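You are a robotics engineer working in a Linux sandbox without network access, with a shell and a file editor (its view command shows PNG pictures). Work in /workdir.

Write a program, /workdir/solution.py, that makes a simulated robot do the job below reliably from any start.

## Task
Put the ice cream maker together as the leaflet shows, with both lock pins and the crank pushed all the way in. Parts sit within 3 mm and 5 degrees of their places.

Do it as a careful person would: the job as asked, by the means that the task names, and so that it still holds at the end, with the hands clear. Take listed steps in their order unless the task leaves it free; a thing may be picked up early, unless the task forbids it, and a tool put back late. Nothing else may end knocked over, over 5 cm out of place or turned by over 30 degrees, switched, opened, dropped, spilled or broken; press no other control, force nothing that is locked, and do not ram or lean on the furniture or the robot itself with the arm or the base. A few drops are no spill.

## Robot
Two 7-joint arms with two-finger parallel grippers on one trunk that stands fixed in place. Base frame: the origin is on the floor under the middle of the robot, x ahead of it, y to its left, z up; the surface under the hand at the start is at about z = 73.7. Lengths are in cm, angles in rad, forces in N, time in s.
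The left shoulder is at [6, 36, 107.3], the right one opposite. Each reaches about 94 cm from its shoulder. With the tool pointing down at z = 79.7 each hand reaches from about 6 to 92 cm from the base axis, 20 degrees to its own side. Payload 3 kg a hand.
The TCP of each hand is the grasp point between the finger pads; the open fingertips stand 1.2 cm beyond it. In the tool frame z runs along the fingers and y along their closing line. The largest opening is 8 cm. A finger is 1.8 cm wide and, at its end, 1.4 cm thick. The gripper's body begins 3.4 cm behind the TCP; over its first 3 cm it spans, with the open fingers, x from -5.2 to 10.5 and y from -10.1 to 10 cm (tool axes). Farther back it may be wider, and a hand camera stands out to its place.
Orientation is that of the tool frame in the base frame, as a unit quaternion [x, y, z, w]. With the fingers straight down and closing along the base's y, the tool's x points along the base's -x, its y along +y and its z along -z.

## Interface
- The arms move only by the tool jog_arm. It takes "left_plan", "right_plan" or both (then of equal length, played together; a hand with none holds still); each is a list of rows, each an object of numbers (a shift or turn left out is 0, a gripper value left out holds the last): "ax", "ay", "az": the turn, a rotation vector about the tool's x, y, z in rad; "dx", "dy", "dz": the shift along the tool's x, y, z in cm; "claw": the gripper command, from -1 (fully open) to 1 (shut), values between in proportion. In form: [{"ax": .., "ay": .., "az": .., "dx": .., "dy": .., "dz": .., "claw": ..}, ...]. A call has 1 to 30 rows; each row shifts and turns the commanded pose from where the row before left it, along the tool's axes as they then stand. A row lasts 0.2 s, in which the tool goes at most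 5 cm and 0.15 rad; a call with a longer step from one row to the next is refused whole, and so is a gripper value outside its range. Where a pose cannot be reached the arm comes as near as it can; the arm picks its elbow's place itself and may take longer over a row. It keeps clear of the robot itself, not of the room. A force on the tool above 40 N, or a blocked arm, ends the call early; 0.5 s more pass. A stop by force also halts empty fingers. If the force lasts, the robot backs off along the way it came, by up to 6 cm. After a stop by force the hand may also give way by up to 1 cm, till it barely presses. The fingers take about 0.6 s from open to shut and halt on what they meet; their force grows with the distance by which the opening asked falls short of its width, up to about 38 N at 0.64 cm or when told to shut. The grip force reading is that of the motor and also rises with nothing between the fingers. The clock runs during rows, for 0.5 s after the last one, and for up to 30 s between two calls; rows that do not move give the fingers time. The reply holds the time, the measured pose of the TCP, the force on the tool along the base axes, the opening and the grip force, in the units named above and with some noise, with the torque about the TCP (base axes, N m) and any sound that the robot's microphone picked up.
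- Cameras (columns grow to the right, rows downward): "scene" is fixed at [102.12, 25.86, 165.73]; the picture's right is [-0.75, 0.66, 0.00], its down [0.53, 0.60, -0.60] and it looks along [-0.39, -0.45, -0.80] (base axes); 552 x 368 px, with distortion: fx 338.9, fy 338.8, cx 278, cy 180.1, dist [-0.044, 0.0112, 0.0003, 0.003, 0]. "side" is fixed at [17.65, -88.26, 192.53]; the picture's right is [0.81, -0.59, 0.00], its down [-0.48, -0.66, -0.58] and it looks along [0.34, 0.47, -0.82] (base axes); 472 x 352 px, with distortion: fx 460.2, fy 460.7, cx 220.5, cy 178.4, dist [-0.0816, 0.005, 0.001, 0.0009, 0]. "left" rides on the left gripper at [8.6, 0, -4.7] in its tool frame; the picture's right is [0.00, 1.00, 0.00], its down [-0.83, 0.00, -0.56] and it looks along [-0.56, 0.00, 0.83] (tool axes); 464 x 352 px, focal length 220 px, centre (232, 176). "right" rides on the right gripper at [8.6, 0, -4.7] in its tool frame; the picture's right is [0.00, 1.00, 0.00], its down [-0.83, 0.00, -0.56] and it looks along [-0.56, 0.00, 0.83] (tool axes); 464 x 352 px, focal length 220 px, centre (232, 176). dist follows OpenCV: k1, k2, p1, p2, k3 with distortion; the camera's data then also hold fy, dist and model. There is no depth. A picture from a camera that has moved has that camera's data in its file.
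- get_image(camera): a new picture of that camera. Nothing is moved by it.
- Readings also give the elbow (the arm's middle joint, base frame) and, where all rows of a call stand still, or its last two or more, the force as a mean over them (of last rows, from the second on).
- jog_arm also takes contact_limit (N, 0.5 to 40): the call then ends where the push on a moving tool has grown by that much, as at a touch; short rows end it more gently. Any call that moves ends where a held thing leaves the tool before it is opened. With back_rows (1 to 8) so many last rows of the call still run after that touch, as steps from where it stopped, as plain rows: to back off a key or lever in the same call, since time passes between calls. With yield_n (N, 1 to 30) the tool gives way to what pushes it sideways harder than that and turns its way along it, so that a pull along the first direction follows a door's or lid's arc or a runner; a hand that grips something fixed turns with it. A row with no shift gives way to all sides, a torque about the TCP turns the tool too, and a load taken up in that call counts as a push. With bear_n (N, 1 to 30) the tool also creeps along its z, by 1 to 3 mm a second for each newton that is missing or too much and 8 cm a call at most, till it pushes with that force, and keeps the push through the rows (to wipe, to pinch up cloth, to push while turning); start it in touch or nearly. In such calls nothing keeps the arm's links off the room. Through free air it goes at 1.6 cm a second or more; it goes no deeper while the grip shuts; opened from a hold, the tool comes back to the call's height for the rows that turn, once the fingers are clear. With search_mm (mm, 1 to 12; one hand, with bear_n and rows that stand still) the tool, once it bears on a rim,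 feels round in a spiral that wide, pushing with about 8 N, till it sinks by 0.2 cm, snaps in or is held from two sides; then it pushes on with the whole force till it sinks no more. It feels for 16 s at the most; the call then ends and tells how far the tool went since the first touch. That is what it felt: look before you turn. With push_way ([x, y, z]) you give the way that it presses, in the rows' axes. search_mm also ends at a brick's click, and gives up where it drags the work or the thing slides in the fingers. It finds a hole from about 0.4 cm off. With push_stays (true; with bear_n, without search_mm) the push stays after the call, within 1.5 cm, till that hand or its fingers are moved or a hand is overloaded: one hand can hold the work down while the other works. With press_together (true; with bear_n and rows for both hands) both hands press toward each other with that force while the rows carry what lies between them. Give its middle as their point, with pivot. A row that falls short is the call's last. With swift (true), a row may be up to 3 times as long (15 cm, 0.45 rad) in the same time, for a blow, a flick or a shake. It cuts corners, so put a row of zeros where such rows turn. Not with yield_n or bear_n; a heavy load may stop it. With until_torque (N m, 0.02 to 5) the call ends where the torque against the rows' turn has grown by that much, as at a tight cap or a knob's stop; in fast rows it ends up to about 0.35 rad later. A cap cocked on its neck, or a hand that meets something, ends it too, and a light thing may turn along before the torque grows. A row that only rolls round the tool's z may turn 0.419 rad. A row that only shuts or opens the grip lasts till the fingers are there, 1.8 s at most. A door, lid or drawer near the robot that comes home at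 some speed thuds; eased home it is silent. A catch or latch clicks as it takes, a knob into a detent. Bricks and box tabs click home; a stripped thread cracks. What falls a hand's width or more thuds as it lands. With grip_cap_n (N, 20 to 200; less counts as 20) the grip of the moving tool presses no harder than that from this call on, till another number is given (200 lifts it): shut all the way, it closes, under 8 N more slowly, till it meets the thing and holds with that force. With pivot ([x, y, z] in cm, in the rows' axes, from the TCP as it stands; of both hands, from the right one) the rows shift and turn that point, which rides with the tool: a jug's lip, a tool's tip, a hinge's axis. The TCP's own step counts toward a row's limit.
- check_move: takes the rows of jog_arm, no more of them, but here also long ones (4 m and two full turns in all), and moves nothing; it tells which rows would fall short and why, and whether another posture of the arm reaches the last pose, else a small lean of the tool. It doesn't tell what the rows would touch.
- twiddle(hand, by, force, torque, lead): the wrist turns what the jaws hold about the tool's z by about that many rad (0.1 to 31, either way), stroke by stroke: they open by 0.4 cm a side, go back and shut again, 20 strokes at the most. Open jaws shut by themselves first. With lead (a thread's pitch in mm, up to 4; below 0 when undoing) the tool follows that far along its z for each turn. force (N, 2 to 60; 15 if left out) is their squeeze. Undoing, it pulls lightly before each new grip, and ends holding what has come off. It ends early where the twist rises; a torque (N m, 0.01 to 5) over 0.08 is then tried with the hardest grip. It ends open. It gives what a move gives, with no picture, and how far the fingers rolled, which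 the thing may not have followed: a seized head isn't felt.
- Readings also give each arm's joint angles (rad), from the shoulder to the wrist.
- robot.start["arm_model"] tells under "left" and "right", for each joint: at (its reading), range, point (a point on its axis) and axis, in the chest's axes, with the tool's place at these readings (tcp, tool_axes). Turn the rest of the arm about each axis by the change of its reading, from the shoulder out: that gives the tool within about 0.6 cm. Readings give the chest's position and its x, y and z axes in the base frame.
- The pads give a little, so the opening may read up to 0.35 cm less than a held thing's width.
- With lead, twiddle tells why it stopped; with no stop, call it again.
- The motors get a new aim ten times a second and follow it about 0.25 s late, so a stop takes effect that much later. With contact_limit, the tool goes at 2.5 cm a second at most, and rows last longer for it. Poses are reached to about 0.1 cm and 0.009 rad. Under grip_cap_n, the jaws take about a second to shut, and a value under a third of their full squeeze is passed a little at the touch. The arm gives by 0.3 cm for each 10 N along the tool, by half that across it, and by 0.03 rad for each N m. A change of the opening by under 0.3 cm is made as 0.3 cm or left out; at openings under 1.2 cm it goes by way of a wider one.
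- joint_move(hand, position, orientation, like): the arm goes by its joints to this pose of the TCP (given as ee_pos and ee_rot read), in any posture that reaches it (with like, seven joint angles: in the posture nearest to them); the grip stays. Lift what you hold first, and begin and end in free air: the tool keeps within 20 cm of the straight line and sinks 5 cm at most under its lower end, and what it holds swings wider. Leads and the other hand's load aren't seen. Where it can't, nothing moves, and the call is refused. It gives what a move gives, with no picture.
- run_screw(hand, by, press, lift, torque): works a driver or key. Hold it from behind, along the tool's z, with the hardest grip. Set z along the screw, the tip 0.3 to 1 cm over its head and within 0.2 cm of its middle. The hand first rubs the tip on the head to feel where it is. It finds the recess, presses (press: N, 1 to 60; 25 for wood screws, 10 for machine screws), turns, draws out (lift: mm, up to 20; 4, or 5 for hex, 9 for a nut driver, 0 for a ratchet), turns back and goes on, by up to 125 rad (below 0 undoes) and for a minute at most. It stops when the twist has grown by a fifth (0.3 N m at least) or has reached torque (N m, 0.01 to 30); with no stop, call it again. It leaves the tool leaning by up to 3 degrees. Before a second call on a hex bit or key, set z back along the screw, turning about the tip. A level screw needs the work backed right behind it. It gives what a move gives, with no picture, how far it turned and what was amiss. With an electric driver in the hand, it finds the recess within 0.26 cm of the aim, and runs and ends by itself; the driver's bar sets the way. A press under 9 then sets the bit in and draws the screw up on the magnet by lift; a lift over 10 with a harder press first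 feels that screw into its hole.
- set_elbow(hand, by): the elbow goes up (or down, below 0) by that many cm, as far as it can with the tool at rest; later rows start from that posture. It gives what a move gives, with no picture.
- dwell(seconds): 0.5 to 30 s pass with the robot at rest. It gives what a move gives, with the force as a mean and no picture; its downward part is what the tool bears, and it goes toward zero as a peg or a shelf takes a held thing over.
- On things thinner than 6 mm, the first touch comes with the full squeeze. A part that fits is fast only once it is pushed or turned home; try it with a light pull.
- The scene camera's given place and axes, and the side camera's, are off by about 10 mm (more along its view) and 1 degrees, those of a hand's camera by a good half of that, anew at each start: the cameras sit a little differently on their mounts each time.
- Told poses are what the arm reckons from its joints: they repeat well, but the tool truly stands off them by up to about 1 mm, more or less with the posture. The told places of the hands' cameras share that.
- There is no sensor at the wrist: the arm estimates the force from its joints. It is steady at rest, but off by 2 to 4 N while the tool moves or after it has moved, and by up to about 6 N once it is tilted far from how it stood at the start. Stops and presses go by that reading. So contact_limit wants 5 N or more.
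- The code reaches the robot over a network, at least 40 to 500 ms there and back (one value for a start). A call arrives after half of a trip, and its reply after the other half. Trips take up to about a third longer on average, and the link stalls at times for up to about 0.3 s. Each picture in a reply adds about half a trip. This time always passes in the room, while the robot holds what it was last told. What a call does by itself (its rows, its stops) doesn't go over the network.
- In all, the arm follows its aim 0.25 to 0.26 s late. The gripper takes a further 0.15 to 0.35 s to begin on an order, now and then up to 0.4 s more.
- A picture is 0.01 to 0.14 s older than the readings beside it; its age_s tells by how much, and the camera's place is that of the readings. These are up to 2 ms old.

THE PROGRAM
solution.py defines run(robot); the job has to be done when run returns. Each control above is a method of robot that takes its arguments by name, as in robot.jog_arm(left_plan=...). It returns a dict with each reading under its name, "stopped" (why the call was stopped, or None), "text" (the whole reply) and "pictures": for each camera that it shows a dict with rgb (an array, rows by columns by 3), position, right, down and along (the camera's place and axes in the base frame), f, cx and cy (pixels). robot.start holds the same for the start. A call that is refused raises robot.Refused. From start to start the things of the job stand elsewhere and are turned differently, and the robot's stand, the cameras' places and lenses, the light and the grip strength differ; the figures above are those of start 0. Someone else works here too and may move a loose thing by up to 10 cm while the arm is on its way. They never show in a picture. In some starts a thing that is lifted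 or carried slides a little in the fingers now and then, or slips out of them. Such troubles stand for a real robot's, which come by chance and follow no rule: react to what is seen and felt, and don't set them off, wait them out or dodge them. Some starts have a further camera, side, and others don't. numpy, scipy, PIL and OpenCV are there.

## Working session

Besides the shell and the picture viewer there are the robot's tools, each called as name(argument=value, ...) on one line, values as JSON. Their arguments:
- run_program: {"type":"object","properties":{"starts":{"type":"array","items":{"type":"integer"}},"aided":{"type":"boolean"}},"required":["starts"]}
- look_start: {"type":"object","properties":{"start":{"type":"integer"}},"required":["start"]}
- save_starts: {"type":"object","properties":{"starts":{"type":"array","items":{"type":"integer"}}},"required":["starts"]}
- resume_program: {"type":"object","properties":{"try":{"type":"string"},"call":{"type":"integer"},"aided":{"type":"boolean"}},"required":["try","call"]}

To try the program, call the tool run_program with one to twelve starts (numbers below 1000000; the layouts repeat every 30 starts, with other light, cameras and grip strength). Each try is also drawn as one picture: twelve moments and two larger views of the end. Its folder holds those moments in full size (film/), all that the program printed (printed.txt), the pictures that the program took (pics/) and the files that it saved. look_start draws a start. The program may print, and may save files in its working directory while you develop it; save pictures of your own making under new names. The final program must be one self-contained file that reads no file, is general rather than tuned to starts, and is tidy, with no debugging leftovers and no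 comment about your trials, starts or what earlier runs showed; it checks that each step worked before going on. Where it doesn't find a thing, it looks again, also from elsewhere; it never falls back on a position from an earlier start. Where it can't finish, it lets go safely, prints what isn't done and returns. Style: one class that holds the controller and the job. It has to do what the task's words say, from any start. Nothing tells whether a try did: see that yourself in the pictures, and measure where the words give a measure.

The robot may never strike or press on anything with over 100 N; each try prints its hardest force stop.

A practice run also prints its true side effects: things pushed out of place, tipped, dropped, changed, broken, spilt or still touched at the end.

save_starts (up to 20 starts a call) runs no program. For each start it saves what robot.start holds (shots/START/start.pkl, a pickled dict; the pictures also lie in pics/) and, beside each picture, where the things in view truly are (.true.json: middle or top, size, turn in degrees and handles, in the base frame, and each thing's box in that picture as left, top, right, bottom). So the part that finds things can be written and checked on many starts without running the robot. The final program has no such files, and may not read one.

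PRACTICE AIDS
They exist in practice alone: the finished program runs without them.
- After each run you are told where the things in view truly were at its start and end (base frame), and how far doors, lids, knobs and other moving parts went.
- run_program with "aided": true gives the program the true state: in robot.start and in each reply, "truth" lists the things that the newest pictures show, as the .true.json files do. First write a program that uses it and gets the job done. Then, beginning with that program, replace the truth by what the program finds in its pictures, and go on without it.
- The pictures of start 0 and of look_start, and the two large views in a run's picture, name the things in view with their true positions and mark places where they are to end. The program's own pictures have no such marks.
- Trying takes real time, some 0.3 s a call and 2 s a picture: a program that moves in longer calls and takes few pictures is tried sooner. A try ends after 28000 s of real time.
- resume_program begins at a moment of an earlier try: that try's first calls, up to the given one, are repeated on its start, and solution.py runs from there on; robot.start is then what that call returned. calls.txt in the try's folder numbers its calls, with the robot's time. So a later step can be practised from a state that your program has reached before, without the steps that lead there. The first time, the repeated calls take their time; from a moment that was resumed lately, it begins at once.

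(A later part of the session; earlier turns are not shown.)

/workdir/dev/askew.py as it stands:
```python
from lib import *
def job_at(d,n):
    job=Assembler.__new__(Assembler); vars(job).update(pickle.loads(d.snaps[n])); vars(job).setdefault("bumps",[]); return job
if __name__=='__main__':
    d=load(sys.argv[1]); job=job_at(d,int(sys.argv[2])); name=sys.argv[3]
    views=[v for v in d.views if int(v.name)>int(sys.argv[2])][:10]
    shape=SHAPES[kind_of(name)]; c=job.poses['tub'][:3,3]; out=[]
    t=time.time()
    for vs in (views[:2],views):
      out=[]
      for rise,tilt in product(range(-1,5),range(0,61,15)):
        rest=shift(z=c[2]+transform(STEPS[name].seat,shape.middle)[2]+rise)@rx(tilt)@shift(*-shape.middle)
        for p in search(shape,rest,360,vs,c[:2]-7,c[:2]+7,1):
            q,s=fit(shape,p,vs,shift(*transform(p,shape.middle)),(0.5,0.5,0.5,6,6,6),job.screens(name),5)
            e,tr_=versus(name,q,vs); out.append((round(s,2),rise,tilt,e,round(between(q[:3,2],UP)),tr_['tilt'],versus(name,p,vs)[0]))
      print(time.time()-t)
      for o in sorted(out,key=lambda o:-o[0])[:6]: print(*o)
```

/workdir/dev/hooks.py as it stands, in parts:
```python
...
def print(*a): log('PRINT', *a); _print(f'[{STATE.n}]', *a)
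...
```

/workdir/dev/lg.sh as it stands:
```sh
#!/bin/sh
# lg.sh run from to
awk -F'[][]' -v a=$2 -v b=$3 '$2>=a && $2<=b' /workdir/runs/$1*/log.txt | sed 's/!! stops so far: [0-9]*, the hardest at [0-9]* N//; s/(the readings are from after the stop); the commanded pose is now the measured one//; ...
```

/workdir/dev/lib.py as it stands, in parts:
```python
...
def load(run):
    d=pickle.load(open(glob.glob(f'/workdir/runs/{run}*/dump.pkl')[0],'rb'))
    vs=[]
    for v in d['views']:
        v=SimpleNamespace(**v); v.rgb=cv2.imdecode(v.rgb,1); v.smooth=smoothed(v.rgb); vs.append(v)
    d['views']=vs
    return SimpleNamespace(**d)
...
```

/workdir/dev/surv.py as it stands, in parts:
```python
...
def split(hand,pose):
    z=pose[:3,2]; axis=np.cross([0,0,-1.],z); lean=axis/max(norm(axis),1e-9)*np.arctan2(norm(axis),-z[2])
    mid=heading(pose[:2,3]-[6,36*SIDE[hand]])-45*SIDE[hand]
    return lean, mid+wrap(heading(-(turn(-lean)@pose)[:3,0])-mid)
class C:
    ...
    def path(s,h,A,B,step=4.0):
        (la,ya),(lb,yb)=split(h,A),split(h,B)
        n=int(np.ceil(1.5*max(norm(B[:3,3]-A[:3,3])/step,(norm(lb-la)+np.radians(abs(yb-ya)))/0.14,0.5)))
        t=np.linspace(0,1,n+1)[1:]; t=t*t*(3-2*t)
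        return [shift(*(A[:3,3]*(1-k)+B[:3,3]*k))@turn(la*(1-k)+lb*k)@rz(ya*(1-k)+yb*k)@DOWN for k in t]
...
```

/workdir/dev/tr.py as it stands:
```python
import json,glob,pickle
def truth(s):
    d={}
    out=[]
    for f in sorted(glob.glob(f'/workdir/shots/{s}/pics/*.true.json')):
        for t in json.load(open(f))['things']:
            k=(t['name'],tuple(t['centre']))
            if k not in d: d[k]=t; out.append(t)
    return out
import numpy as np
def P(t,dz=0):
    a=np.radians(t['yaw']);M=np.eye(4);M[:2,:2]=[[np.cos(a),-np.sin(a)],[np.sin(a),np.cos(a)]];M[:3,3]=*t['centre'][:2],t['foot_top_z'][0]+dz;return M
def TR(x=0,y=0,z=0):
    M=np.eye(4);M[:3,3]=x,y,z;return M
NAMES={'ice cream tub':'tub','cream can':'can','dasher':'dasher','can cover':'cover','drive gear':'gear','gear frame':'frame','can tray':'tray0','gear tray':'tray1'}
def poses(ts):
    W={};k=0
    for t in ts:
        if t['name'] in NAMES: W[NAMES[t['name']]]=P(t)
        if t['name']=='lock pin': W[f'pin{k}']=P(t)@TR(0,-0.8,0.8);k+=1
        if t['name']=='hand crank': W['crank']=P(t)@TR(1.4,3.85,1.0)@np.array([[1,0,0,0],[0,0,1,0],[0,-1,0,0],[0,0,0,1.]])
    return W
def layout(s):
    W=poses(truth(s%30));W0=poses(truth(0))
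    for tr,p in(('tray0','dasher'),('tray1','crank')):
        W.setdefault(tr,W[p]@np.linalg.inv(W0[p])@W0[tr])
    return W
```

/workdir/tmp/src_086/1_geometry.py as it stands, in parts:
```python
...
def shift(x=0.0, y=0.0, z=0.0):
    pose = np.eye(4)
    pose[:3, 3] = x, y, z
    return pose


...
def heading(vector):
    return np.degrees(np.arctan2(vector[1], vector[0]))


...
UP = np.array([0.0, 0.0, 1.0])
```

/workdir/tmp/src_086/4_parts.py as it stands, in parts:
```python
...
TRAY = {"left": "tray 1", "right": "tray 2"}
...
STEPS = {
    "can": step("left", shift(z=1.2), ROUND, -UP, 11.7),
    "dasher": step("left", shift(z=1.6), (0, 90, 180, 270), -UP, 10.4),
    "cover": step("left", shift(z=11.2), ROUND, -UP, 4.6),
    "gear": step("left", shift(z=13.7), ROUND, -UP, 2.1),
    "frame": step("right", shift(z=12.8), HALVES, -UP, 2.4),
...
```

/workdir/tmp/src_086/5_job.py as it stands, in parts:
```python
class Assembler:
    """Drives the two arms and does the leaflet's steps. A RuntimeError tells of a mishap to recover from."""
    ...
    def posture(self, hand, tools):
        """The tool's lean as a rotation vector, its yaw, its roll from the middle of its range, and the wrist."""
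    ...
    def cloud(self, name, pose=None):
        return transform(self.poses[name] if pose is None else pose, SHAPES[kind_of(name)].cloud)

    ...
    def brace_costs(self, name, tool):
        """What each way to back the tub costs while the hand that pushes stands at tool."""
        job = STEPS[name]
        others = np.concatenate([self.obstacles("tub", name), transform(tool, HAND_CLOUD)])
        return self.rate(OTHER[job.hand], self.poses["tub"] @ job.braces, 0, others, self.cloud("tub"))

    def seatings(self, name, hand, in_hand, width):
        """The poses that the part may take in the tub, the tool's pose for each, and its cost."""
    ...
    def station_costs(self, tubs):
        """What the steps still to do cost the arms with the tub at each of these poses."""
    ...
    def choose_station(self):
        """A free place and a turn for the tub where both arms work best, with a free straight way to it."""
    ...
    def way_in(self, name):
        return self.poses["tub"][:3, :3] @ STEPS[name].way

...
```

run_program(starts=[452,453,454,455,456,457,458,459], aided=true)

```text
start 452: the program ran to its end; ended at 844 s after 420 calls; force stops 0; side effects: none; picture: runs/087_start452/film.png
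truly, at the start (base frame, cm): ice cream tub middle [76.1, -14.1, 81.4], turned -180.0 degrees; cream can middle [72.7, 19.9, 79.8], turned 171.0 degrees; dasher middle [72.0, 8.3, 81.5], turned -108.0 degrees; can cover middle [89.5, 15.3, 75.7], turned -108.0 degrees; drive gear middle [85.8, 3.9, 75.0], turned -108.0 degrees; gear frame middle [73.7, -48.9, 77.3], turned 63.0 degrees; lock pin middle [57.6, -34.0, 75.2], turned -104.0 degrees; lock pin middle [56.2, -39.8, 75.2], turned -104.0 degrees; hand crank middle [59.7, -45.6, 75.4], turned -104.0 degrees; gear tray middle [64.0, -44.3, 74.6], turned -104.0 degrees
truly, at the end (base frame, cm): ice cream tub middle [63.5, -11.0, 81.4], turned -37.0 degrees; cream can middle [63.6, -11.0, 80.4], turned 168.0 degrees; dasher middle [63.6, -10.9, 82.5], turned -126.0 degrees; can cover middle [63.5, -11.0, 86.3], turned 126.0 degrees; drive gear middle [63.5, -10.9, 88.1], turned -84.0 degrees; gear frame middle [63.5, -10.9, 89.5], turned -37.0 degrees; lock pin middle [69.5, -16.5, 87.8], turned -37.0 degrees; lock pin middle [56.5, -6.9, 87.8], turned -35.0 degrees; hand crank middle [71.0, -16.7, 87.1], turned -36.0 degrees
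END can [0.1 0.1 -1. ] 0; das [0. 0.1 1.1] 0; cov [0. -0.  4.9] 0; gea [-0.1 0.1 6.7] 0; fra [-0.1 0.1 8.1] 0; pin [8.1 -0.8 6.4] 20; pin [-8.1 -0.9 6.4] 13; cra [9.4 -0.  5.7] 88
cpu 182 pics 110 done 8 MB 395

start 453: the program ran to its end; ended at 1321 s after 576 calls; force stops 0; side effects: none; picture: runs/087_start453/film.png
truly, at the start (base frame, cm): ice cream tub middle [79.1, -10.1, 82.4], turned 63.0 degrees; cream can middle [77.7, 28.5, 80.8], turned -97.0 degrees; dasher middle [75.6, 16.2, 82.5], turned -97.0 degrees; can cover middle [88.2, 25.0, 76.6], turned 173.0 degrees; drive gear middle [90.0, 14.4, 76.0], turned -97.0 degrees; gear frame middle [76.6, -48.8, 78.0], turned 94.0 degrees; lock pin middle [64.4, -27.2, 76.2], turned -104.0 degrees; lock pin middle [63.0, -33.0, 76.2], turned -104.0 degrees; hand crank middle [66.5, -38.9, 76.4], turned -104.0 degrees; gear tray middle [70.8, -37.5, 75.5], turned -104.0 degrees
truly, at the end (base frame, cm): ice cream tub middle [68.6, -1.8, 82.4], turned -40.0 degrees; cream can middle [68.6, -1.8, 81.4], turned -77.0 degrees; dasher middle [68.6, -1.8, 83.5], turned -102.0 degrees; can cover middle [68.7, -1.8, 87.2], turned 165.0 degrees; drive gear middle [68.7, -1.8, 89.1], turned -56.0 degrees; gear frame middle [68.7, -1.7, 90.5], turned -40.0 degrees; lock pin middle [74.3, -7.6, 88.7], turned -40.0 degrees; lock pin middle [61.8, 2.7, 88.8], turned -40.0 degrees; hand crank middle [76.0, -7.7, 88.0], turned -39.0 degrees
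[38] can: the tub is no longer where it was
[296] pin 1: the left arm did not get where it should
[313] pin 1: the left arm did not get where it should
[400] pin 1: the left arm did not get where it should
END can [0. 0. -1.] 0; das [0. 0. 1.1] 0; cov [0.1 0.1 4.8] 0; gea [0.1 0.1 6.7] 0; fra [0. 0.1 8.1] 0; pin [8.1 -0.8 6.3] 49; pin [-8.1 -0.9 6.4] 4; cra [9.5 0.2 5.6] 90
cpu 218 pics 146 done 8 MB 398

start 454: the program ran to its end; ended at 968 s after 465 calls; force stops 0; side effects: none; picture: runs/087_start454/film.png
truly, at the start (base frame, cm): ice cream tub middle [81.5, 12.7, 82.5], turned -9.0 degrees; cream can middle [70.2, 49.4, 80.9], turned 122.0 degrees; dasher middle [70.0, 38.2, 82.6], turned -106.0 degrees; can cover middle [82.8, 46.7, 76.8], turned 65.0 degrees; drive gear middle [84.0, 34.2, 76.1], turned -106.0 degrees; gear frame middle [86.0, -21.6, 78.4], turned -116.0 degrees; lock pin middle [69.1, -7.6, 76.3], turned -97.0 degrees; lock pin middle [68.4, -13.6, 76.3], turned -97.0 degrees; hand crank middle [72.7, -18.9, 76.5], turned -97.0 degrees; gear tray middle [76.8, -17.1, 75.7], turned -97.0 degrees; can tray middle [79.0, 42.4, 76.4], turned -106.0 degrees
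truly, at the end (base frame, cm): ice cream tub middle [66.6, 13.7, 82.5], turned -44.0 degrees; cream can middle [66.6, 13.8, 81.5], turned 110.0 degrees; dasher middle [66.6, 13.7, 83.6], turned -135.0 degrees; can cover middle [66.6, 13.7, 87.4], turned 62.0 degrees; drive gear middle [66.6, 13.6, 89.2], turned -151.0 degrees; gear frame middle [66.6, 13.7, 90.6], turned -44.0 degrees; lock pin middle [71.8, 7.4, 88.9], turned -44.0 degrees; lock pin middle [60.2, 18.7, 88.9], turned -44.0 degrees; hand crank middle [73.4, 7.0, 88.3], turned -44.0 degrees
[141] cover: the cover slipped out of the fingers
[159] cover: the cover is no longer where it was
END can [-0.1 0.1 -1. ] 0; das [0. -0.  1.1] 1; cov [0. -0.  4.9] 0; gea [0.1 -0.1 6.7] 0; fra [0. -0.  8.1] 0; pin [8.1 -0.9 6.4] 10; pin [-8.1 -0.8 6.4] 3; cra [9.5 -0.1 5.8] 88
cpu 233 pics 124 done 8 MB 403

start 455: the program ran to its end; ended at 947 s after 495 calls; force stops 0; side effects: none; picture: runs/087_start455/film.png
truly, at the start (base frame, cm): ice cream tub middle [70.5, 29.1, 81.4], turned -88.0 degrees; cream can middle [47.6, 65.5, 79.8], turned -23.0 degrees; dasher middle [53.3, 52.9, 81.5], turned -77.0 degrees; can cover middle [64.0, 68.2, 75.6], turned 102.0 degrees; drive gear middle [67.4, 56.1, 75.0], turned -77.0 degrees; gear frame middle [82.8, 0.9, 77.3], turned -85.0 degrees; lock pin middle [64.9, 7.7, 75.2], turned -85.0 degrees; lock pin middle [65.5, 1.8, 75.2], turned -85.0 degrees; hand crank middle [70.7, -2.6, 75.4], turned -85.0 degrees; can tray middle [59.2, 60.9, 75.2], turned -77.0 degrees; gear tray middle [74.3, 0.1, 74.5], turned -85.0 degrees
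truly, at the end (base frame, cm): ice cream tub middle [57.9, 27.6, 81.4], turned -50.0 degrees; cream can middle [58.0, 27.6, 80.4], turned -73.0 degrees; dasher middle [57.9, 27.5, 82.5], turned -140.0 degrees; can cover middle [58.0, 27.5, 86.2], turned 112.0 degrees; drive gear middle [57.9, 27.6, 88.1], turned -60.0 degrees; gear frame middle [58.0, 27.6, 89.5], turned -50.0 degrees; lock pin middle [52.1, 33.2, 87.8], turned -49.0 degrees; hand crank middle [64.0, 20.3, 87.0], turned -50.0 degrees
END can [0.1 0.1 -1. ] 0; das [0.1 -0.1 1.1] 0; cov [0.1 0. 4.8] 0; gea [0. 0. 6.7] 0; fra [0.1 0.1 8.1] 0; pin [8.1 -0.9 6.4] 17; pin [-8. -0.8 6.4] 33; cra [9.5 -0.  5.6] 89
cpu 207 pics 124 done 8 MB 389

start 456: the program ran to its end; ended at 1080 s after 479 calls; force stops 0; side effects: none; picture: runs/087_start456/film.png
truly, at the start (base frame, cm): ice cream tub middle [76.8, 13.8, 81.8], turned -116.0 degrees; cream can middle [63.6, 43.9, 80.2], turned 123.0 degrees; dasher middle [67.2, 34.9, 81.9], turned -70.0 degrees; can cover middle [72.9, 51.7, 76.1], turned -77.0 degrees; drive gear middle [80.8, 39.9, 75.4], turned -70.0 degrees; gear frame middle [83.5, -23.1, 77.7], turned 71.0 degrees; lock pin middle [66.7, -11.1, 75.6], turned -92.0 degrees; lock pin middle [66.4, -17.1, 75.6], turned -92.0 degrees; hand crank middle [71.1, -22.1, 75.8], turned -92.0 degrees; can tray middle [72.0, 43.6, 75.7], turned -70.0 degrees; gear tray middle [75.0, -19.9, 75.0], turned -92.0 degrees
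truly, at the end (base frame, cm): ice cream tub middle [62.8, 10.4, 81.8], turned -53.0 degrees; cream can middle [62.9, 10.4, 80.8], turned 133.0 degrees; can cover middle [62.9, 10.3, 86.7], turned -101.0 degrees; drive gear middle [62.9, 10.4, 88.5], turned -117.0 degrees; gear frame middle [62.8, 10.5, 89.9], turned -53.0 degrees; lock pin middle [67.0, 3.5, 88.2], turned -53.0 degrees; lock pin middle [57.2, 16.4, 88.2], turned -52.0 degrees; hand crank middle [68.6, 3.0, 87.5], turned -52.0 degrees
[220] frame: the frame does not go in
END can [0.1 0.1 -1. ] 0; cov [0.1 0. 4.9] 0; gea [0.1 0.1 6.7] 0; fra [-0.1 0.1 8.1] 0; pin [8. -0.8 6.4] 15; pin [-8.2 -0.9 6.4] 15; cra [9.4 0.2 5.7] 90
cpu 214 pics 121 done 8 MB 403

start 457: the program ran to its end; ended at 767 s after 398 calls; force stops 0; side effects: none; picture: runs/087_start457/film.png
truly, at the start (base frame, cm): ice cream tub middle [79.8, 14.1, 82.2], turned -42.0 degrees; cream can middle [65.2, 48.8, 80.6], turned 55.0 degrees; dasher middle [68.9, 35.9, 82.3], turned -82.0 degrees; can cover middle [83.5, 49.4, 76.5], turned -46.0 degrees; drive gear middle [83.2, 37.9, 75.8], turned -82.0 degrees; gear frame middle [81.5, -18.9, 78.1], turned -61.0 degrees; lock pin middle [63.6, -10.7, 76.0], turned -82.0 degrees; lock pin middle [64.4, -16.6, 76.0], turned -82.0 degrees; hand crank middle [69.9, -20.7, 76.2], turned -82.0 degrees; gear tray middle [73.4, -17.9, 75.4], turned -82.0 degrees
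truly, at the end (base frame, cm): ice cream tub middle [63.5, 11.2, 82.2], turned -41.0 degrees; cream can middle [63.5, 11.2, 81.2], turned 44.0 degrees; dasher middle [63.5, 11.2, 83.3], turned -132.0 degrees; can cover middle [63.6, 11.2, 87.1], turned -176.0 degrees; drive gear middle [63.6, 11.1, 88.9], turned 178.0 degrees; gear frame middle [63.5, 11.3, 90.3], turned -41.0 degrees; lock pin middle [69.0, 5.3, 88.6], turned -41.0 degrees; lock pin middle [56.8, 15.9, 88.6], turned -41.0 degrees; hand crank middle [70.7, 5.1, 87.9], turned -41.0 degrees
END can [-0. 0. -1.] 0; das [-0.  0.  1.1] 0; cov [0.1 0.1 4.9] 0; gea [0.1 -0.  6.7] 0; fra [-0.1 0.1 8.1] 0; pin [8. -0.8 6.4] 16; pin [-8.1 -0.8 6.4] 9; cra [9.4 0.1 5.7] 92
cpu 184 pics 106 done 8 MB 393

start 458: the program ran to its end; ended at 827 s after 402 calls; force stops 0; side effects: none; picture: runs/087_start458/film.png
truly, at the start (base frame, cm): ice cream tub middle [76.9, 20.2, 81.3], turned 69.0 degrees; cream can middle [63.6, 57.5, 79.7], turned -97.0 degrees; dasher middle [61.6, 45.1, 81.4], turned -97.0 degrees; can cover middle [80.0, 55.4, 75.5], turned 31.0 degrees; drive gear middle [76.0, 43.4, 74.9], turned -97.0 degrees; gear frame middle [83.3, -11.9, 77.2], turned -92.0 degrees; lock pin middle [66.4, -2.8, 75.1], turned -92.0 degrees; lock pin middle [66.2, -8.8, 75.1], turned -92.0 degrees; hand crank middle [70.9, -13.8, 75.3], turned -92.0 degrees; can tray middle [69.9, 50.7, 75.1], turned -97.0 degrees
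truly, at the end (base frame, cm): ice cream tub middle [62.9, 16.9, 81.3], turned -43.0 degrees; cream can middle [62.9, 16.9, 80.3], turned -80.0 degrees; dasher middle [62.9, 16.9, 82.4], turned -133.0 degrees; can cover middle [62.9, 16.9, 86.1], turned -69.0 degrees; drive gear middle [62.9, 16.8, 88.0], turned -79.0 degrees; gear frame middle [62.9, 17.0, 89.4], turned -43.0 degrees; lock pin middle [68.3, 10.8, 87.6], turned -44.0 degrees; lock pin middle [56.4, 21.7, 87.6], turned -42.0 degrees; hand crank middle [69.8, 10.5, 87.0], turned -42.0 degrees
END can [0. -0. -1.] 0; das [0. -0.  1.1] 0; cov [0. -0.  4.8] 0; gea [0.1 -0.1 6.7] 0; fra [-0.1 0.1 8.1] 0; pin [8.1 -0.8 6.3] 16; pin [-8. -0.9 6.3] 5; cra [9.4 0. 5.7] 88
cpu 187 pics 106 done 8 MB 391

start 459: the program ran to its end; ended at 940 s after 489 calls; force stops 0; side effects: none; picture: runs/087_start459/film.png
truly, at the start (base frame, cm): ice cream tub middle [78.0, 4.8, 80.6], turned 100.0 degrees; cream can middle [69.8, 37.3, 79.0], turned 108.0 degrees; dasher middle [71.6, 26.7, 80.7], turned -85.0 degrees; can cover middle [83.4, 42.6, 74.9], turned -9.0 degrees; drive gear middle [86.0, 28.1, 74.2], turned -85.0 degrees; gear frame middle [84.8, -25.0, 76.5], turned -75.0 degrees; lock pin middle [65.9, -21.2, 74.4], turned -75.0 degrees; lock pin middle [67.5, -27.0, 74.4], turned -75.0 degrees; hand crank middle [73.4, -30.4, 74.6], turned -75.0 degrees; gear tray middle [76.6, -27.2, 73.8], turned -75.0 degrees
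truly, at the end (base frame, cm): ice cream tub middle [65.7, 0.3, 80.6], turned -37.0 degrees; cream can middle [65.6, 0.3, 79.6], turned 132.0 degrees; dasher middle [65.6, 0.3, 81.7], turned -128.0 degrees; can cover middle [65.7, 0.3, 85.5], turned -71.0 degrees; drive gear middle [65.7, 0.4, 87.3], turned 178.0 degrees; gear frame middle [65.7, 0.4, 88.7], turned -37.0 degrees; lock pin middle [71.6, -5.2, 87.0], turned -38.0 degrees; lock pin middle [58.6, 4.4, 87.0], turned -36.0 degrees; hand crank middle [73.2, -5.4, 86.4], turned -37.0 degrees
[38] can: the tub is no longer where it was
[105] can: the can slipped out of the fingers
END can [-0.1 -0.1 -1. ] 0; das [-0.1 -0.1 1.1] 0; cov [-0.  0.  4.9] 0; gea [-0.1 0.1 6.7] 0; fra [-0.1 0.1 8.1] 0; pin [8. -0.8 6.4] 14; pin [-8.1 -1.  6.4] 7; cra [9.4 -0.  5.8] 89
cpu 201 pics 123 done 8 MB 396
```

```bash
cd /workdir; sh dev/lg.sh 087_start453 268 420 330 | grep -v "look_at\|take_hold\|refit ok pin\|held pin\|pick>" | cut -c1-330 | head -70; sh dev/lg.sh 087_start456 205 240 200 | grep -v "look_at" | head -40
```

```text
[270] refit ok tub n=1 v=2 share 0.32 moved 0.06 err [-0.01 0.01 -0.12] yaw 0.6 tilt 0.0/0
[270] refit ok frame n=3 v=2 share 0.47 moved 0.12 err [ 0.04 -0.07 -0.19] yaw -0.1 tilt 0.5/0
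[270] INSPECT frame True [-0.09 0.05 0.86] [ 0.04 0.06 -0.09]
[270] ATTEMPT pin 1 t=605.2
[275] grip pin 1 right [ 0. -1.5 0.62] lean [ -1. -11. 0.] roll -58 strain 0.2
[288] SEAT
[290] . r push_in>brace>park>travel>move 10 t 640.8 [ 70.45 -42.66 97.92] F [-2. 1. -1.] w 1.46 42.4 j -0.3 
[292] . l push_in>brace>set_fingers 1 t 642.7 [ 38.05 41.96 112.69] F [ 1. -4. 1.] w 0.0 32.3 j -0.3 
[293] . l push_in>brace>travel>move 30 t 649.6 [75.15 -1.19 99.47] F [-1. -4. -1.] w 0.0 32.3 j -0.2 
[294] . l push_in>brace>travel>move 7 t 652.3 [77.54 -3.37 92.55] F [-2. -3. -2.] w 0.0 32.8 j 0.0 
[295] refit ok framed tub n=1 v=1 share 0.54 moved 0.06 err [-0. 0.04 -0.16] yaw 0.5 tilt 0.0/0 short 27.09
[296] . l push_in>brace>move 3 t 654.1 [77.59 -3.42 92.58] F [-0. -4. -1.] w 0.0 32.5 j 0.0 !! left hand out of reach, approached as far as the arm can: row 1 (row 1: the arm is stretched; short by 0.9 cm and 0.0 rad)
[296] PRINT pin 1: the left arm did not get where it should
[298] . l work>recover>move 5 t 657.7 [76.81 -3.1 98.89] F [ 1. -4. -1.] w 0.0 32.4 j 0.2 
[299] . r work>recover>move 1 t 658.7 [ 70.44 -42.7 97.89] F [-1. -0. -1.] w 1.46 41.9 j -0.3 
[300] . l recover>park>travel>move 30 t 665.5 [ 39.68 40.37 111.84] F [ 2. -3. -2.] w 0.0 32.0 j -0.1 
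[301] . l recover>park>travel>move 5 t 667.3 [ 38.17 42.19 112.44] F [-0. -5. -0.] w 0.0 33.0 j -0.1 
[305] refit ok framed tub n=1 v=2 share 0.49 moved 0.11 err [-0.01 0.12 -0.23] yaw 0.1 tilt 0.0/0 short 26.93
[305] ATTEMPT pin 1 t=676.8
[305] SEAT
[306] . l choose_seat>park>travel>move 25 t 683.7 [ 37.8 41.91 112.74] F [-1. -4. -2.] w 0.0 32.4 j -0.2 
[309] . l push_in>brace>set_fingers 1 t 685.3 [ 37.81 41.9 112.74] F [-1. -4. -2.] w 0.0 32.3 j -0.2 
[310] . l push_in>brace>travel>move 30 t 692.1 [74.89 -1.21 99.56] F [-2. -2. 1.] w 0.0 32.5 j -0.0 
[311] . l push_in>brace>travel>move 7 t 695.1 [77.58 -3.39 92.48] F [-1. -5. -0.] w 0.0 32.2 j 0.3 
[312] refit ok framed tub n=1 v=1 share 0.54 moved 0.11 err [-0.02 0.03 -0.17] yaw 0.2 tilt 0.0/0 short 26.93
[313] . l push_in>brace>move 3 t 696.8 [77.58 -3.38 92.51] F [-1. -5. -0.] w 0.0 32.2 j 0.3 !! left hand out of reach, approached as far as the arm can: row 1 (row 1: the arm is stretched; short by 0.8 cm and 0.0 rad)
[313] PRINT pin 1: the left arm did not get where it should
[315] . l work>recover>move 5 t 700.4 [76.74 -3.09 98.81] F [-2. -2. -0.] w 0.0 32.4 j 0.3 
[316] . r work>recover>move 1 t 701.4 [ 70.45 -42.69 97.89] F [-2. 0. -1.] w 1.46 42.2 j -0.3 
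[317] . l recover>park>travel>move 30 t 708.2 [ 39.81 40.34 112.05] F [ 0. -4. -1.] w 0.0 32.0 j 0.1 
[318] . l recover>park>travel>move 5 t 710.0 [ 38.24 42.17 112.59] F [-2. -4. -0.] w 0.0 32.5 j 0.0 
[322] refit ok framed tub n=1 v=2 share 0.48 moved 0.13 err [-0.07 0.14 -0.19] yaw 0.1 tilt 0.0/0 short 26.93
[322] ATTEMPT pin 1 t=719.5
[322] SEAT
[323] . l choose_seat>park>travel>move 24 t 726.2 [ 37.97 41.99 112.59] F [ 1. -7. 0.] w 0.0 33.0 j -0.0 
[323] SETDOWN
[325] . r set_down>travel>move 26 t 740.9 [ 66.36 -17.42 81.09] F [-1. 0. -0.] w 1.46 42.1 j 0.1 
[327] . r set_down>settle>move 1 t 742.7 [ 66.27 -17.5 81.07] F [ 0. -0. -1.] w 1.46 42.6 j 0.1 
[328] . r set_down>settle 1 t 743.7 [ 66.34 -17.45 80.95] F [-1. 0. 0.] w 1.46 42.2 j 0.1 
[329] . r set_down>settle 1 t 744.7 [ 66.35 -17.45 81.06] F [-1. -0. 1.] w 1.46 41.9 j 0.1 
[330] . r set_down>feel 27 t 750.1 [ 66.35 -17.38 76.15] F [0. 0. 1.] w 1.46 41.3 j 0.1 {'cl': 7} !! stopped in row 23 (right hand): the force on the tool changed by as much as was asked; the commanded pose now lies on the row's line, as far along as the tool got
[330] release short 9.88
[331] . r set_down>release>set_fingers 1 t 751.5 [ 66.34 -17.35 76.16] F [-1. 0. 0.] w 2.47 0.0 j 0.1 
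[332] . r set_down>release>move 5 t 753.3 [ 66.15 -18.21 80.03] F [ 1. -0. -1.] w 2.47 0.1 j 0.1 
[334] . l work>recover>move 1 t 756.1 [ 37.92 41.94 112.59] F [ 0. -5. 1.] w 0.0 32.6 j -0.0 
[335] . r work>recover>move 14 t 759.7 [ 66.12 -18.11 97.59] F [-0. 1. -1.] w 2.47 0.1 j 0.1 
[336] . r recover>park>travel>move 18 t 764.1 [ 38.04 -41.95 112.71] F [-2. -0. 0.] w 2.47 0.1 j 0.0 
[340] refit ok framed tub n=1 v=2 share 0.40 moved 0.14 err [ 0.03 0.04 -0.19] yaw 0.3 tilt 0.0/0
[340] ATTEMPT pin 1 t=772.4
[345] grip pin 1 right [ 0. -1.5 0.62] lean [10. -3. 0.] roll 10 strain 0.1
[356] SEAT
[356] SETDOWN
[358] . r set_down>travel>move 10 t 813.3 [ 66.08 -17.75 81.42] F [-1. -0. 1.] w 1.44 41.9 j 0.4 
[360] . r set_down>settle>move 1 t 814.9 [ 66.01 -18.11 81.69] F [-1. 1. -0.] w 1.44 42.4 j 0.5 
[361] . r set_down>settle 1 t 816.1 [ 66.03 -18.26 81.55] F [-1. -0. -0.] w 1.44 42.6 j 0.5 
[362] . r set_down>settle 1 t 817.1 [ 65.92 -18.17 81.67] F [-1. -1. -0.] w 1.44 41.8 j 0.5 
[363] . r set_down>feel 27 t 822.6 [ 65.9 -18.26 76.49] F [-1. -1. -0.] w 1.44 42.3 j 0.4 {'cl': 7} !! stopped in row 24 (right hand): the force on the tool changed by as much as was asked; the commanded pose now lies on the row's line, as far along as the tool got
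[363] release short 10.07
[364] . r set_down>release>set_fingers 1 t 823.8 [ 65.9 -18.26 76.48] F [-1. -1. -0.] w 2.45 0.1 j 0.4 
[365] . r set_down>release>move 4 t 825.4 [ 65.67 -19.02 80.37] F [-0. -0. -2.] w 2.45 0.0 j 0.4 
[367] . l work>recover>move 1 t 828.2 [ 37.92 41.93 112.59] F [-1. -5. 1.] w 0.0 32.4 j -0.0 
[368] . r work>recover>move 13 t 831.6 [ 65.74 -19.05 97.62] F [-2. 1. -1.] w 2.45 0.1 j 0.6 
[369] . r recover>park>travel>move 19 t 836.2 [ 37.95 -41.98 112.52] F [ 2. 1. -1.] w 2.45 0.2 j 0.3 
[373] refit ok framed tub n=1 v=2 share 0.40 moved 0.07 err [ 0.05 0.07 -0.25] yaw 0.2 tilt 0.0/0
[373] ATTEMPT pin 1 t=844.5
[377] refit FAIL pin n=1 v=2 share 0.10 moved 0.33 err [ 0.33 1.32 -0.17] yaw -0.1 tilt 0.0/34
[382] grip pin 1 right [ 0. -1.5 0.62] lean [10. -3. 0.] roll 14 strain 0.1
[394] SEAT
[396] . r push_in>brace>park>travel>move 13 t 887.5 [ 70.44 -42.66 97.71] F [-0. -1. -1.] w 1.46 42.3 j 1.1 
[398] . l push_in>brace>set_fingers 1 t 888.8 [ 37.92 41.93 112.59] F [ 2. -3. -1.] w 0.0 32.9 j -0.0 
[205] . r pick>move 5 t 455.0 [ 83.58 -23.14 81.21] F [ 0. 1. -5.] w 4.12 29.1 j 0.5 
[206] . r pick>move 8 t 457.4 [ 83.56 -23.14 99.2 ] F [ 0. 0. -4.] w 4.12 28.7 j 0.6 
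[207] held frame n=23 v=1 share 0.66 moved 0.49 err [-0.02 0.06 -0.01] yaw -0.3 tilt 1.5/0 inhand [ 1.32 -0.03 3.1 ] short 8.71 askew 1
[207] SEAT
[209] . r lower_in>aim>travel>move 30 t 465.5 [59.87 7.66 99.06] F [ 1. 0. -3.] w 4.1 28.7 j 0.1 
[210] . r lower_in>aim>travel>move 2 t 466.7 [59.75 7.79 98.39] F [ 1. 1. -2.] w 4.1 29.3 j 0.1 
[211] held frame n=22 v=1 share 0.48 moved 0.23 err [ 0.11 0.02 -0.06] yaw 1.0 tilt 3.1/4 inhand [1.49 0.03 3.11] short 7.83 askew 3
[212] . r lower_in>aim>move 2 t 468.9 [63.67 10.61 98.62] F [ 0. 1. -2.] w 4.1 29.1 j 0.1 
[213] held frame n=24 v=1 share 0.38 moved 0.13 err [ 0.09 -0.03 0. ] yaw 1.3 tilt 2.1/3 inhand [ 1.74 -0.02 3.17] short 7.90 askew 1
[213] refit ok tub n=1 v=2 share 0.31 moved 0.15 err [-0.11 0.05 0.05] yaw -0.4 tilt 0.0/0 short 7.95
[214] . r lower_in>aim>move 4 t 471.7 [62.75 10.03 93.78] F [ 2. 1. -1.] w 4.1 28.4 j 0.1 
[215] held frame n=22 v=1 share 0.36 moved 0.29 err [ 0.08 -0.06 -0.01] yaw 2.7 tilt 5.2/6 inhand [2.19 0. 2.93] short 3.13 askew 5
[216] . r lower_in>aim>settle>move 2 t 473.8 [62.78 9.91 93.61] F [ 0. 1. -3.] w 4.1 28.9 j 0.0 
[217] . r lower_in>settle>move 1 t 474.9 [62.92 9.85 93.63] F [ 1. 2. -2.] w 4.1 29.0 j 0.0 
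[218] . r lower_in>settle 1 t 475.9 [62.79 9.86 93.6 ] F [ 0. 3. -2.] w 4.1 29.0 j 0.0 
[219] . r lower_in>feel 19 t 478.2 [62.79 9.82 92.94] F [ 1. 2. -1.] w 4.1 28.8 j 0.0 {'cl': 9} !! stopped in row 7 (right hand): the force on the tool changed by as much as was asked; the commanded p
[220] . r lower_in>feel_round 10 t 481.6 [63.03 9.69 91.73] F [ 1. 1. -1.] w 4.1 28.7 j 0.0 {'bear_n': 12, 'search_mm': 5, 'push_way': [0.4986510566556205, -0.001455938850568328, 0.866801594333038]} !
[220] PRINT frame: the frame does not go in
[222] . l work>recover>move 1 t 484.5 [ 38.09 42.02 112.19] F [0. 1. 1.] w 4.97 0.1 j -0.1 
[223] . r work>recover>move 6 t 486.5 [63.04 9.75 99.37] F [ 2. 1. -5.] w 4.1 29.4 j 0.0 
[224] . r recover>park>travel>move 18 t 490.9 [ 73.12 -25.08 103.08] F [-1. 1. -4.] w 4.1 29.1 j 0.0 
[228] refit ok tub n=1 v=2 share 0.39 moved 0.16 err [0.13 0.12 0.02] yaw 0.9 tilt 0.0/0 short 13.11
[228] ATTEMPT frame t=499.4
[228] SEAT
[229] . l choose_seat>park>travel>move 19 t 504.9 [ 38.04 42.1 112.05] F [ 1. -1. 1.] w 4.97 0.1 j -0.2 
[229] SETDOWN
[231] . r set_down>travel>move 30 t 526.3 [77.16 -7.72 86.63] F [ 1. -0. -4.] w 4.1 28.4 j 0.4 
[232] . r set_down>travel>move 2 t 527.6 [77.24 -7.84 83.4 ] F [ 1. 2. -2.] w 4.1 29.0 j 0.4 
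[233] held frame n=22 v=1 share 0.22 moved 0.16 err [0.23 0.38 0.03] yaw 0.6 tilt 1.1/10 inhand [ 2.33 -0. 3.02] short -7.42 askew 1
[234] . r set_down>settle>move 1 t 529.4 [77.16 -7.78 83.6 ] F [-0. 1. -3.] w 4.1 28.9 j 0.4 
[235] . r set_down>settle 1 t 530.5 [77.28 -7.77 83.49] F [ 1. 1. -3.] w 4.1 29.1 j 0.4 
[236] . r set_down>settle 1 t 531.5 [77.2 -7.79 83.62] F [ 1. 0. -3.] w 4.1 29.0 j 0.4 
[237] . r set_down>feel 27 t 537.1 [77.21 -7.68 78.49] F [ 2. -0. -2.] w 4.1 28.2 j 0.4 {'cl': 7} !! stopped in row 24 (right hand): the force on the tool changed by as much as was asked; the commande
[237] release short -12.33
[238] . r set_down>release>set_fingers 1 t 538.4 [77.22 -7.68 78.52] F [ 1. 1. -1.] w 5.1 0.0 j 0.4 
[239] . r set_down>release>move 5 t 540.2 [75.68 -9.1 81.94] F [ 1. 2. -0.] w 5.1 0.0 j 0.4 
```

```bash
cd /workdir; sh dev/lg.sh 087_start453 398 440 260 | grep "brace\|PRINT\|SLIDE"| head -24; grep "SLIDE" runs/087_start453/log.txt; grep -A3 SLIDE runs/087_start453/log.txt | grep -c . ; cat > tmp/r.py <<'E'
import sys; sys.path.insert(0,'/workdir/dev')
from askew import *
d=SimpleNamespace(**pickle.load(open('/workdir/runs/087_start453/dump.pkl','rb')))
for n in (270,288,340,373):
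    job=job_at(d,n); T=job.poses['tub']; j=STEPS['pin 1']
    print(n,T[:2,3],heading(T[:,0]))
    if job.held:
        seats,tools,costs=job.seatings('pin 1','right',job.held.pose,job.held.width)
        print(job.brace_costs('pin 1',tools[costs.argmin()]))
        for off in (0*UP,j.way,j.way*1.5+3*UP): print(norm(job.posture('left',T@shift(*off)@j.braces)[3]-job.shoulders['left'],axis=1))
    else:
        g=job.choose_station(); print(g[:2,3],heading(g[:,0])); print(job.station_costs(np.array([T,g])))
E
python3 tmp/r.py
```

```text
[398] . l push_in>brace>set_fingers 1 t 888.8 [ 37.92 41.93 112.59] F [ 2. -3. -1.] w 0.0 32.9 j -0.0 
[399] . l push_in>brace>travel>move 30 t 895.6 [75.04 -1.19 99.42] F [-1. -2. -1.] w 0.0 32.6 j 0.2 
[400] . l push_in>brace>travel>move 7 t 898.3 [77.41 -3.29 93.91] F [-1. -3. -1.] w 0.0 32.3 j 0.2 !! left hand out of reach, approached as far as the arm can: row 7 (row 7: the arm is stretched; short by 1.6 cm and 0.0 rad)
[400] PRINT pin 1: the left arm did not get where it should
[413] . l push_in>brace>set_fingers 1 t 929.2 [ 38.15 42.04 112.58] F [ 0. -5. 0.] w 0.0 32.3 j -0.1 
[414] . l push_in>brace>travel>move 30 t 936.0 [75.29 -0.93 99.5 ] F [-2. -3. 1.] w 0.0 32.5 j 0.1 
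[415] . l push_in>brace>travel>move 7 t 938.6 [77.67 -3.09 93.46] F [ 1. -4. 0.] w 0.0 33.2 j 0.2 !! left hand out of reach, approached as far as the arm can: row 7 (row 7: the arm is stretched; short by 0.9 cm and 0.0 rad)
[417] . l push_in>brace>move 4 t 941.7 [77.31 -3.77 89.49] F [-0. -3. 2.] w 0.0 32.3 j 0.4 
[418] . l push_in>brace>settle>move 2 t 942.7 [77.3 -3.77 89.49] F [-1. -5. 1.] w 0.0 32.9 j 0.4 !! left hand out of reach, approached as far as the arm can: row 1 (row 1: the arm is stretched; short by 0.5 cm and 0.0 rad)
[419] . l push_in>brace>settle 1 t 943.7 [76.83 -4.46 89.46] F [ 1. -2. -2.] w 0.0 32.5 j 0.4 
[420] . l push_in>brace>settle 1 t 944.7 [76.84 -4.65 89.6 ] F [ 0. -3. -1.] w 0.0 32.4 j 0.4 
[435] . l push_in>unbrace>move 4 t 974.0 [77.54 -3.49 89.74] F [-1. -4. -0.] w 0.0 32.7 j 0.4 Fo [-1. 0. 0.] [73.23, -9.47, 89.27] !! left hand out of reach, approached as far as the arm can: row 3 (row 3: the arm is stretched; short by 0.5 cm and 0.0 rad)
[32] SLIDE [ 79.17 -10.  ] 63 -> [68.67 -1.  ] -40 [ 0.   2.9  0.2  0.2  0.2  0.2  0.2  0.4  0.4 10.8  0.   0.4  0.4  1.3  0.   0.4  0.4  0.6  0. ]
[51] SLIDE [ 86.37 -15.89] 64 -> [68.37 -0.89] -40 [0.  2.7 0.2 0.2 0.2 0.2 0.2 0.4 0.4 9.8 0.  0.4 0.4 1.3 0.  0.4 0.4 0.6 0. ]
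[67] SLIDE [68.61 -0.85] -44 -> [68.61 -0.85] -40 [ 0.   2.9  0.2  0.2  0.2  0.2  0.2  0.4  0.4 10.4  0.   0.4  0.4  1.3  0.   0.4  0.4  0.6  0. ]
[83] SLIDE [68.51 -1.66] -42 -> [68.51 -1.66] -40 [ 0.   2.7  0.2  0.2  0.2  0.2  0.2  0.4  0.4 11.   0.   0.4  0.4  1.3  0.   0.4  0.4  0.6  0. ]
19
270 [68.49 -2.09] -40.405683240202464
[68.49 -0.59] -40.0
[[ 0.    2.43  0.4   0.4  11.82  0.    0.41  0.41  1.3   0.    0.4   0.41  0.64  0.  ]
 [ 0.    2.84  0.4   0.4   9.79  0.    0.41  0.41  1.3   0.    0.4   0.44  0.64  0.  ]]
288 [68.49 -2.09] -40.405683240202464
[ inf  inf  inf  inf 12.5  inf  inf  inf  inf  inf  inf  inf  inf  inf  inf  inf  inf  inf]
[76.11 76.11 73.69 73.69 71.71 71.71 77.19 77.19 75.11 75.11 73.4  73.4  78.3  78.3  76.63 76.63 75.25 75.25]
[76.44 76.44 74.03 74.03 72.05 72.05 77.56 77.56 75.48 75.48 73.78 73.78 78.7  78.7  77.03 77.03 75.65 75.65]
[76.7  76.7  74.25 74.25 72.22 72.22 77.74 77.74 75.64 75.64 73.9  73.9  78.79 78.79 77.1  77.1  75.7  75.7 ]
340 [68.53 -2.06] -40.74010345146404
[68.53 -2.06] -40.0
[[ 0.    2.36  0.4   0.4  12.2  20.88  0.41  0.41  1.3   0.    0.4   0.41  0.64  0.  ]
 [ 0.    2.62  0.4   0.4  11.59 20.88  0.41  0.41  1.3   0.    0.4   0.42  0.64  0.  ]]
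373 [68.55 -2.03] -40.80159883071865
[68.55 -2.03] -40.0
[[ 0.    2.36  0.4   0.4  12.28 21.19  0.41  0.41  1.3   0.    0.4   0.41  0.64  0.  ]
 [ 0.    2.64  0.4   0.4  11.61 21.19  0.41  0.41  1.3   0.    0.4   0.42  0.64  0.  ]]
```

```bash
cd /workdir; cat > tmp/snaps.py <<'E'
import sys; sys.path.insert(0,'/workdir/dev')
from askew import *
out={}
for f in sorted(glob.glob('/workdir/runs/0[4-9]*/dump.pkl')):
    try: s=pickle.load(open(f,'rb')).get('snaps')
    except Exception as e: continue
    if s and min(s)<60: out[f.split('/')[-2]]=s
pickle.dump(out,open('/workdir/tmp/snaps.pkl','wb')); print(len(out))
E
python3 tmp/snaps.py; cat > dev/jobs.py <<'E'
from lib import *
SN=pickle.load(open('/workdir/tmp/snaps.pkl','rb'))
def mk(b):
    job=Assembler.__new__(Assembler); vars(job).update(pickle.loads(b)); v=vars(job)
    v.setdefault('bumps',[]); v.setdefault('cramped',None); v.setdefault('drawn',[]); v.setdefault("ground", np.concatenate([job.cloud(t) for t in TRAY.values()])[:, :2]); return job
LAY={}
for r in SN: LAY[int(r.split('start')[1])%30]=r
E
cat > tmp/r.py <<'E'
import sys; sys.path.insert(0,'/workdir/dev')
from jobs import *
rows=[]
for r,s in SN.items():
    seen={}
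    for n in sorted(s):
        job=mk(s[n])
        if job.held and STEPS[job.held.name].braces and not job.held.fetched:
            nm=job.held.name; j=STEPS[nm]; T=job.poses['tub']
            seats,tools,costs=job.seatings(nm,job.held.hand,job.held.pose,job.held.width)
            if costs.min()==np.inf: continue
            t=tools[costs.argmin()]; c=job.brace_costs(nm,t); b=c.argmin()
            st=lambda h,p: round(float(norm(job.posture(h,p)[3]-job.shoulders[h])),1)
            seen[nm]=(st('left',T@j.braces[b]),int((c<99).sum()),max(st('right',t),st('right',shift(*-job.way_in(nm)*(j.run+1))@t)))
    if seen: rows.append((int(r.split('start')[1])%30,r,T[:2,3].round(),round(heading(T[:,0])),list(seen.values())))
for r in sorted(rows,key=lambda r:r[:2]):
    if max(max(v[0],v[2]) for v in r[4])>69: print(*r)
E
python3 tmp/r.py
```

```text
98
2 087_start452 [ 64. -11.] -35 [(69.6, 2, 56.5), (57.6, 15, 41.6), (46.6, 12, 64.4)]
3 040_start273 [68. -6.] -61 [(69.6, 2, 63.1), (63.6, 15, 53.3), (49.3, 6, 59.1)]
3 044_start363 [69. -1.] -40 [(71.6, 1, 62.6), (60.3, 15, 51.9), (45.7, 11, 67.6)]
3 082_start1023 [69. -1.] -40 [(71.5, 1, 62.7), (60.6, 15, 52.5), (45.6, 11, 67.1)]
3 087_start453 [69. -2.] -39 [(71.7, 1, 62.3), (60.6, 15, 51.9), (45.7, 12, 68.6)]
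13 041_start313 [67. -1.] -39 [(69.8, 2, 61.1), (58.6, 15, 51.1), (44.2, 12, 66.5)]
13 068_start433 [68.  4.] -41 [(69.1, 2, 62.7), (58.5, 15, 54.9), (42.4, 10, 67.4)]
21 043_start351 [68. -0.] -50 [(69.7, 2, 65.6), (63.0, 15, 54.4), (45.7, 7, 62.6)]
21 079_start441 [70.  3.] -49 [(69.9, 2, 65.6), (63.4, 15, 57.7), (45.9, 6, 67.4)]
22 043_start352 [66. -2.] -42 [(69.1, 2, 59.0), (58.0, 15, 49.5), (43.4, 11, 67.7)]
```

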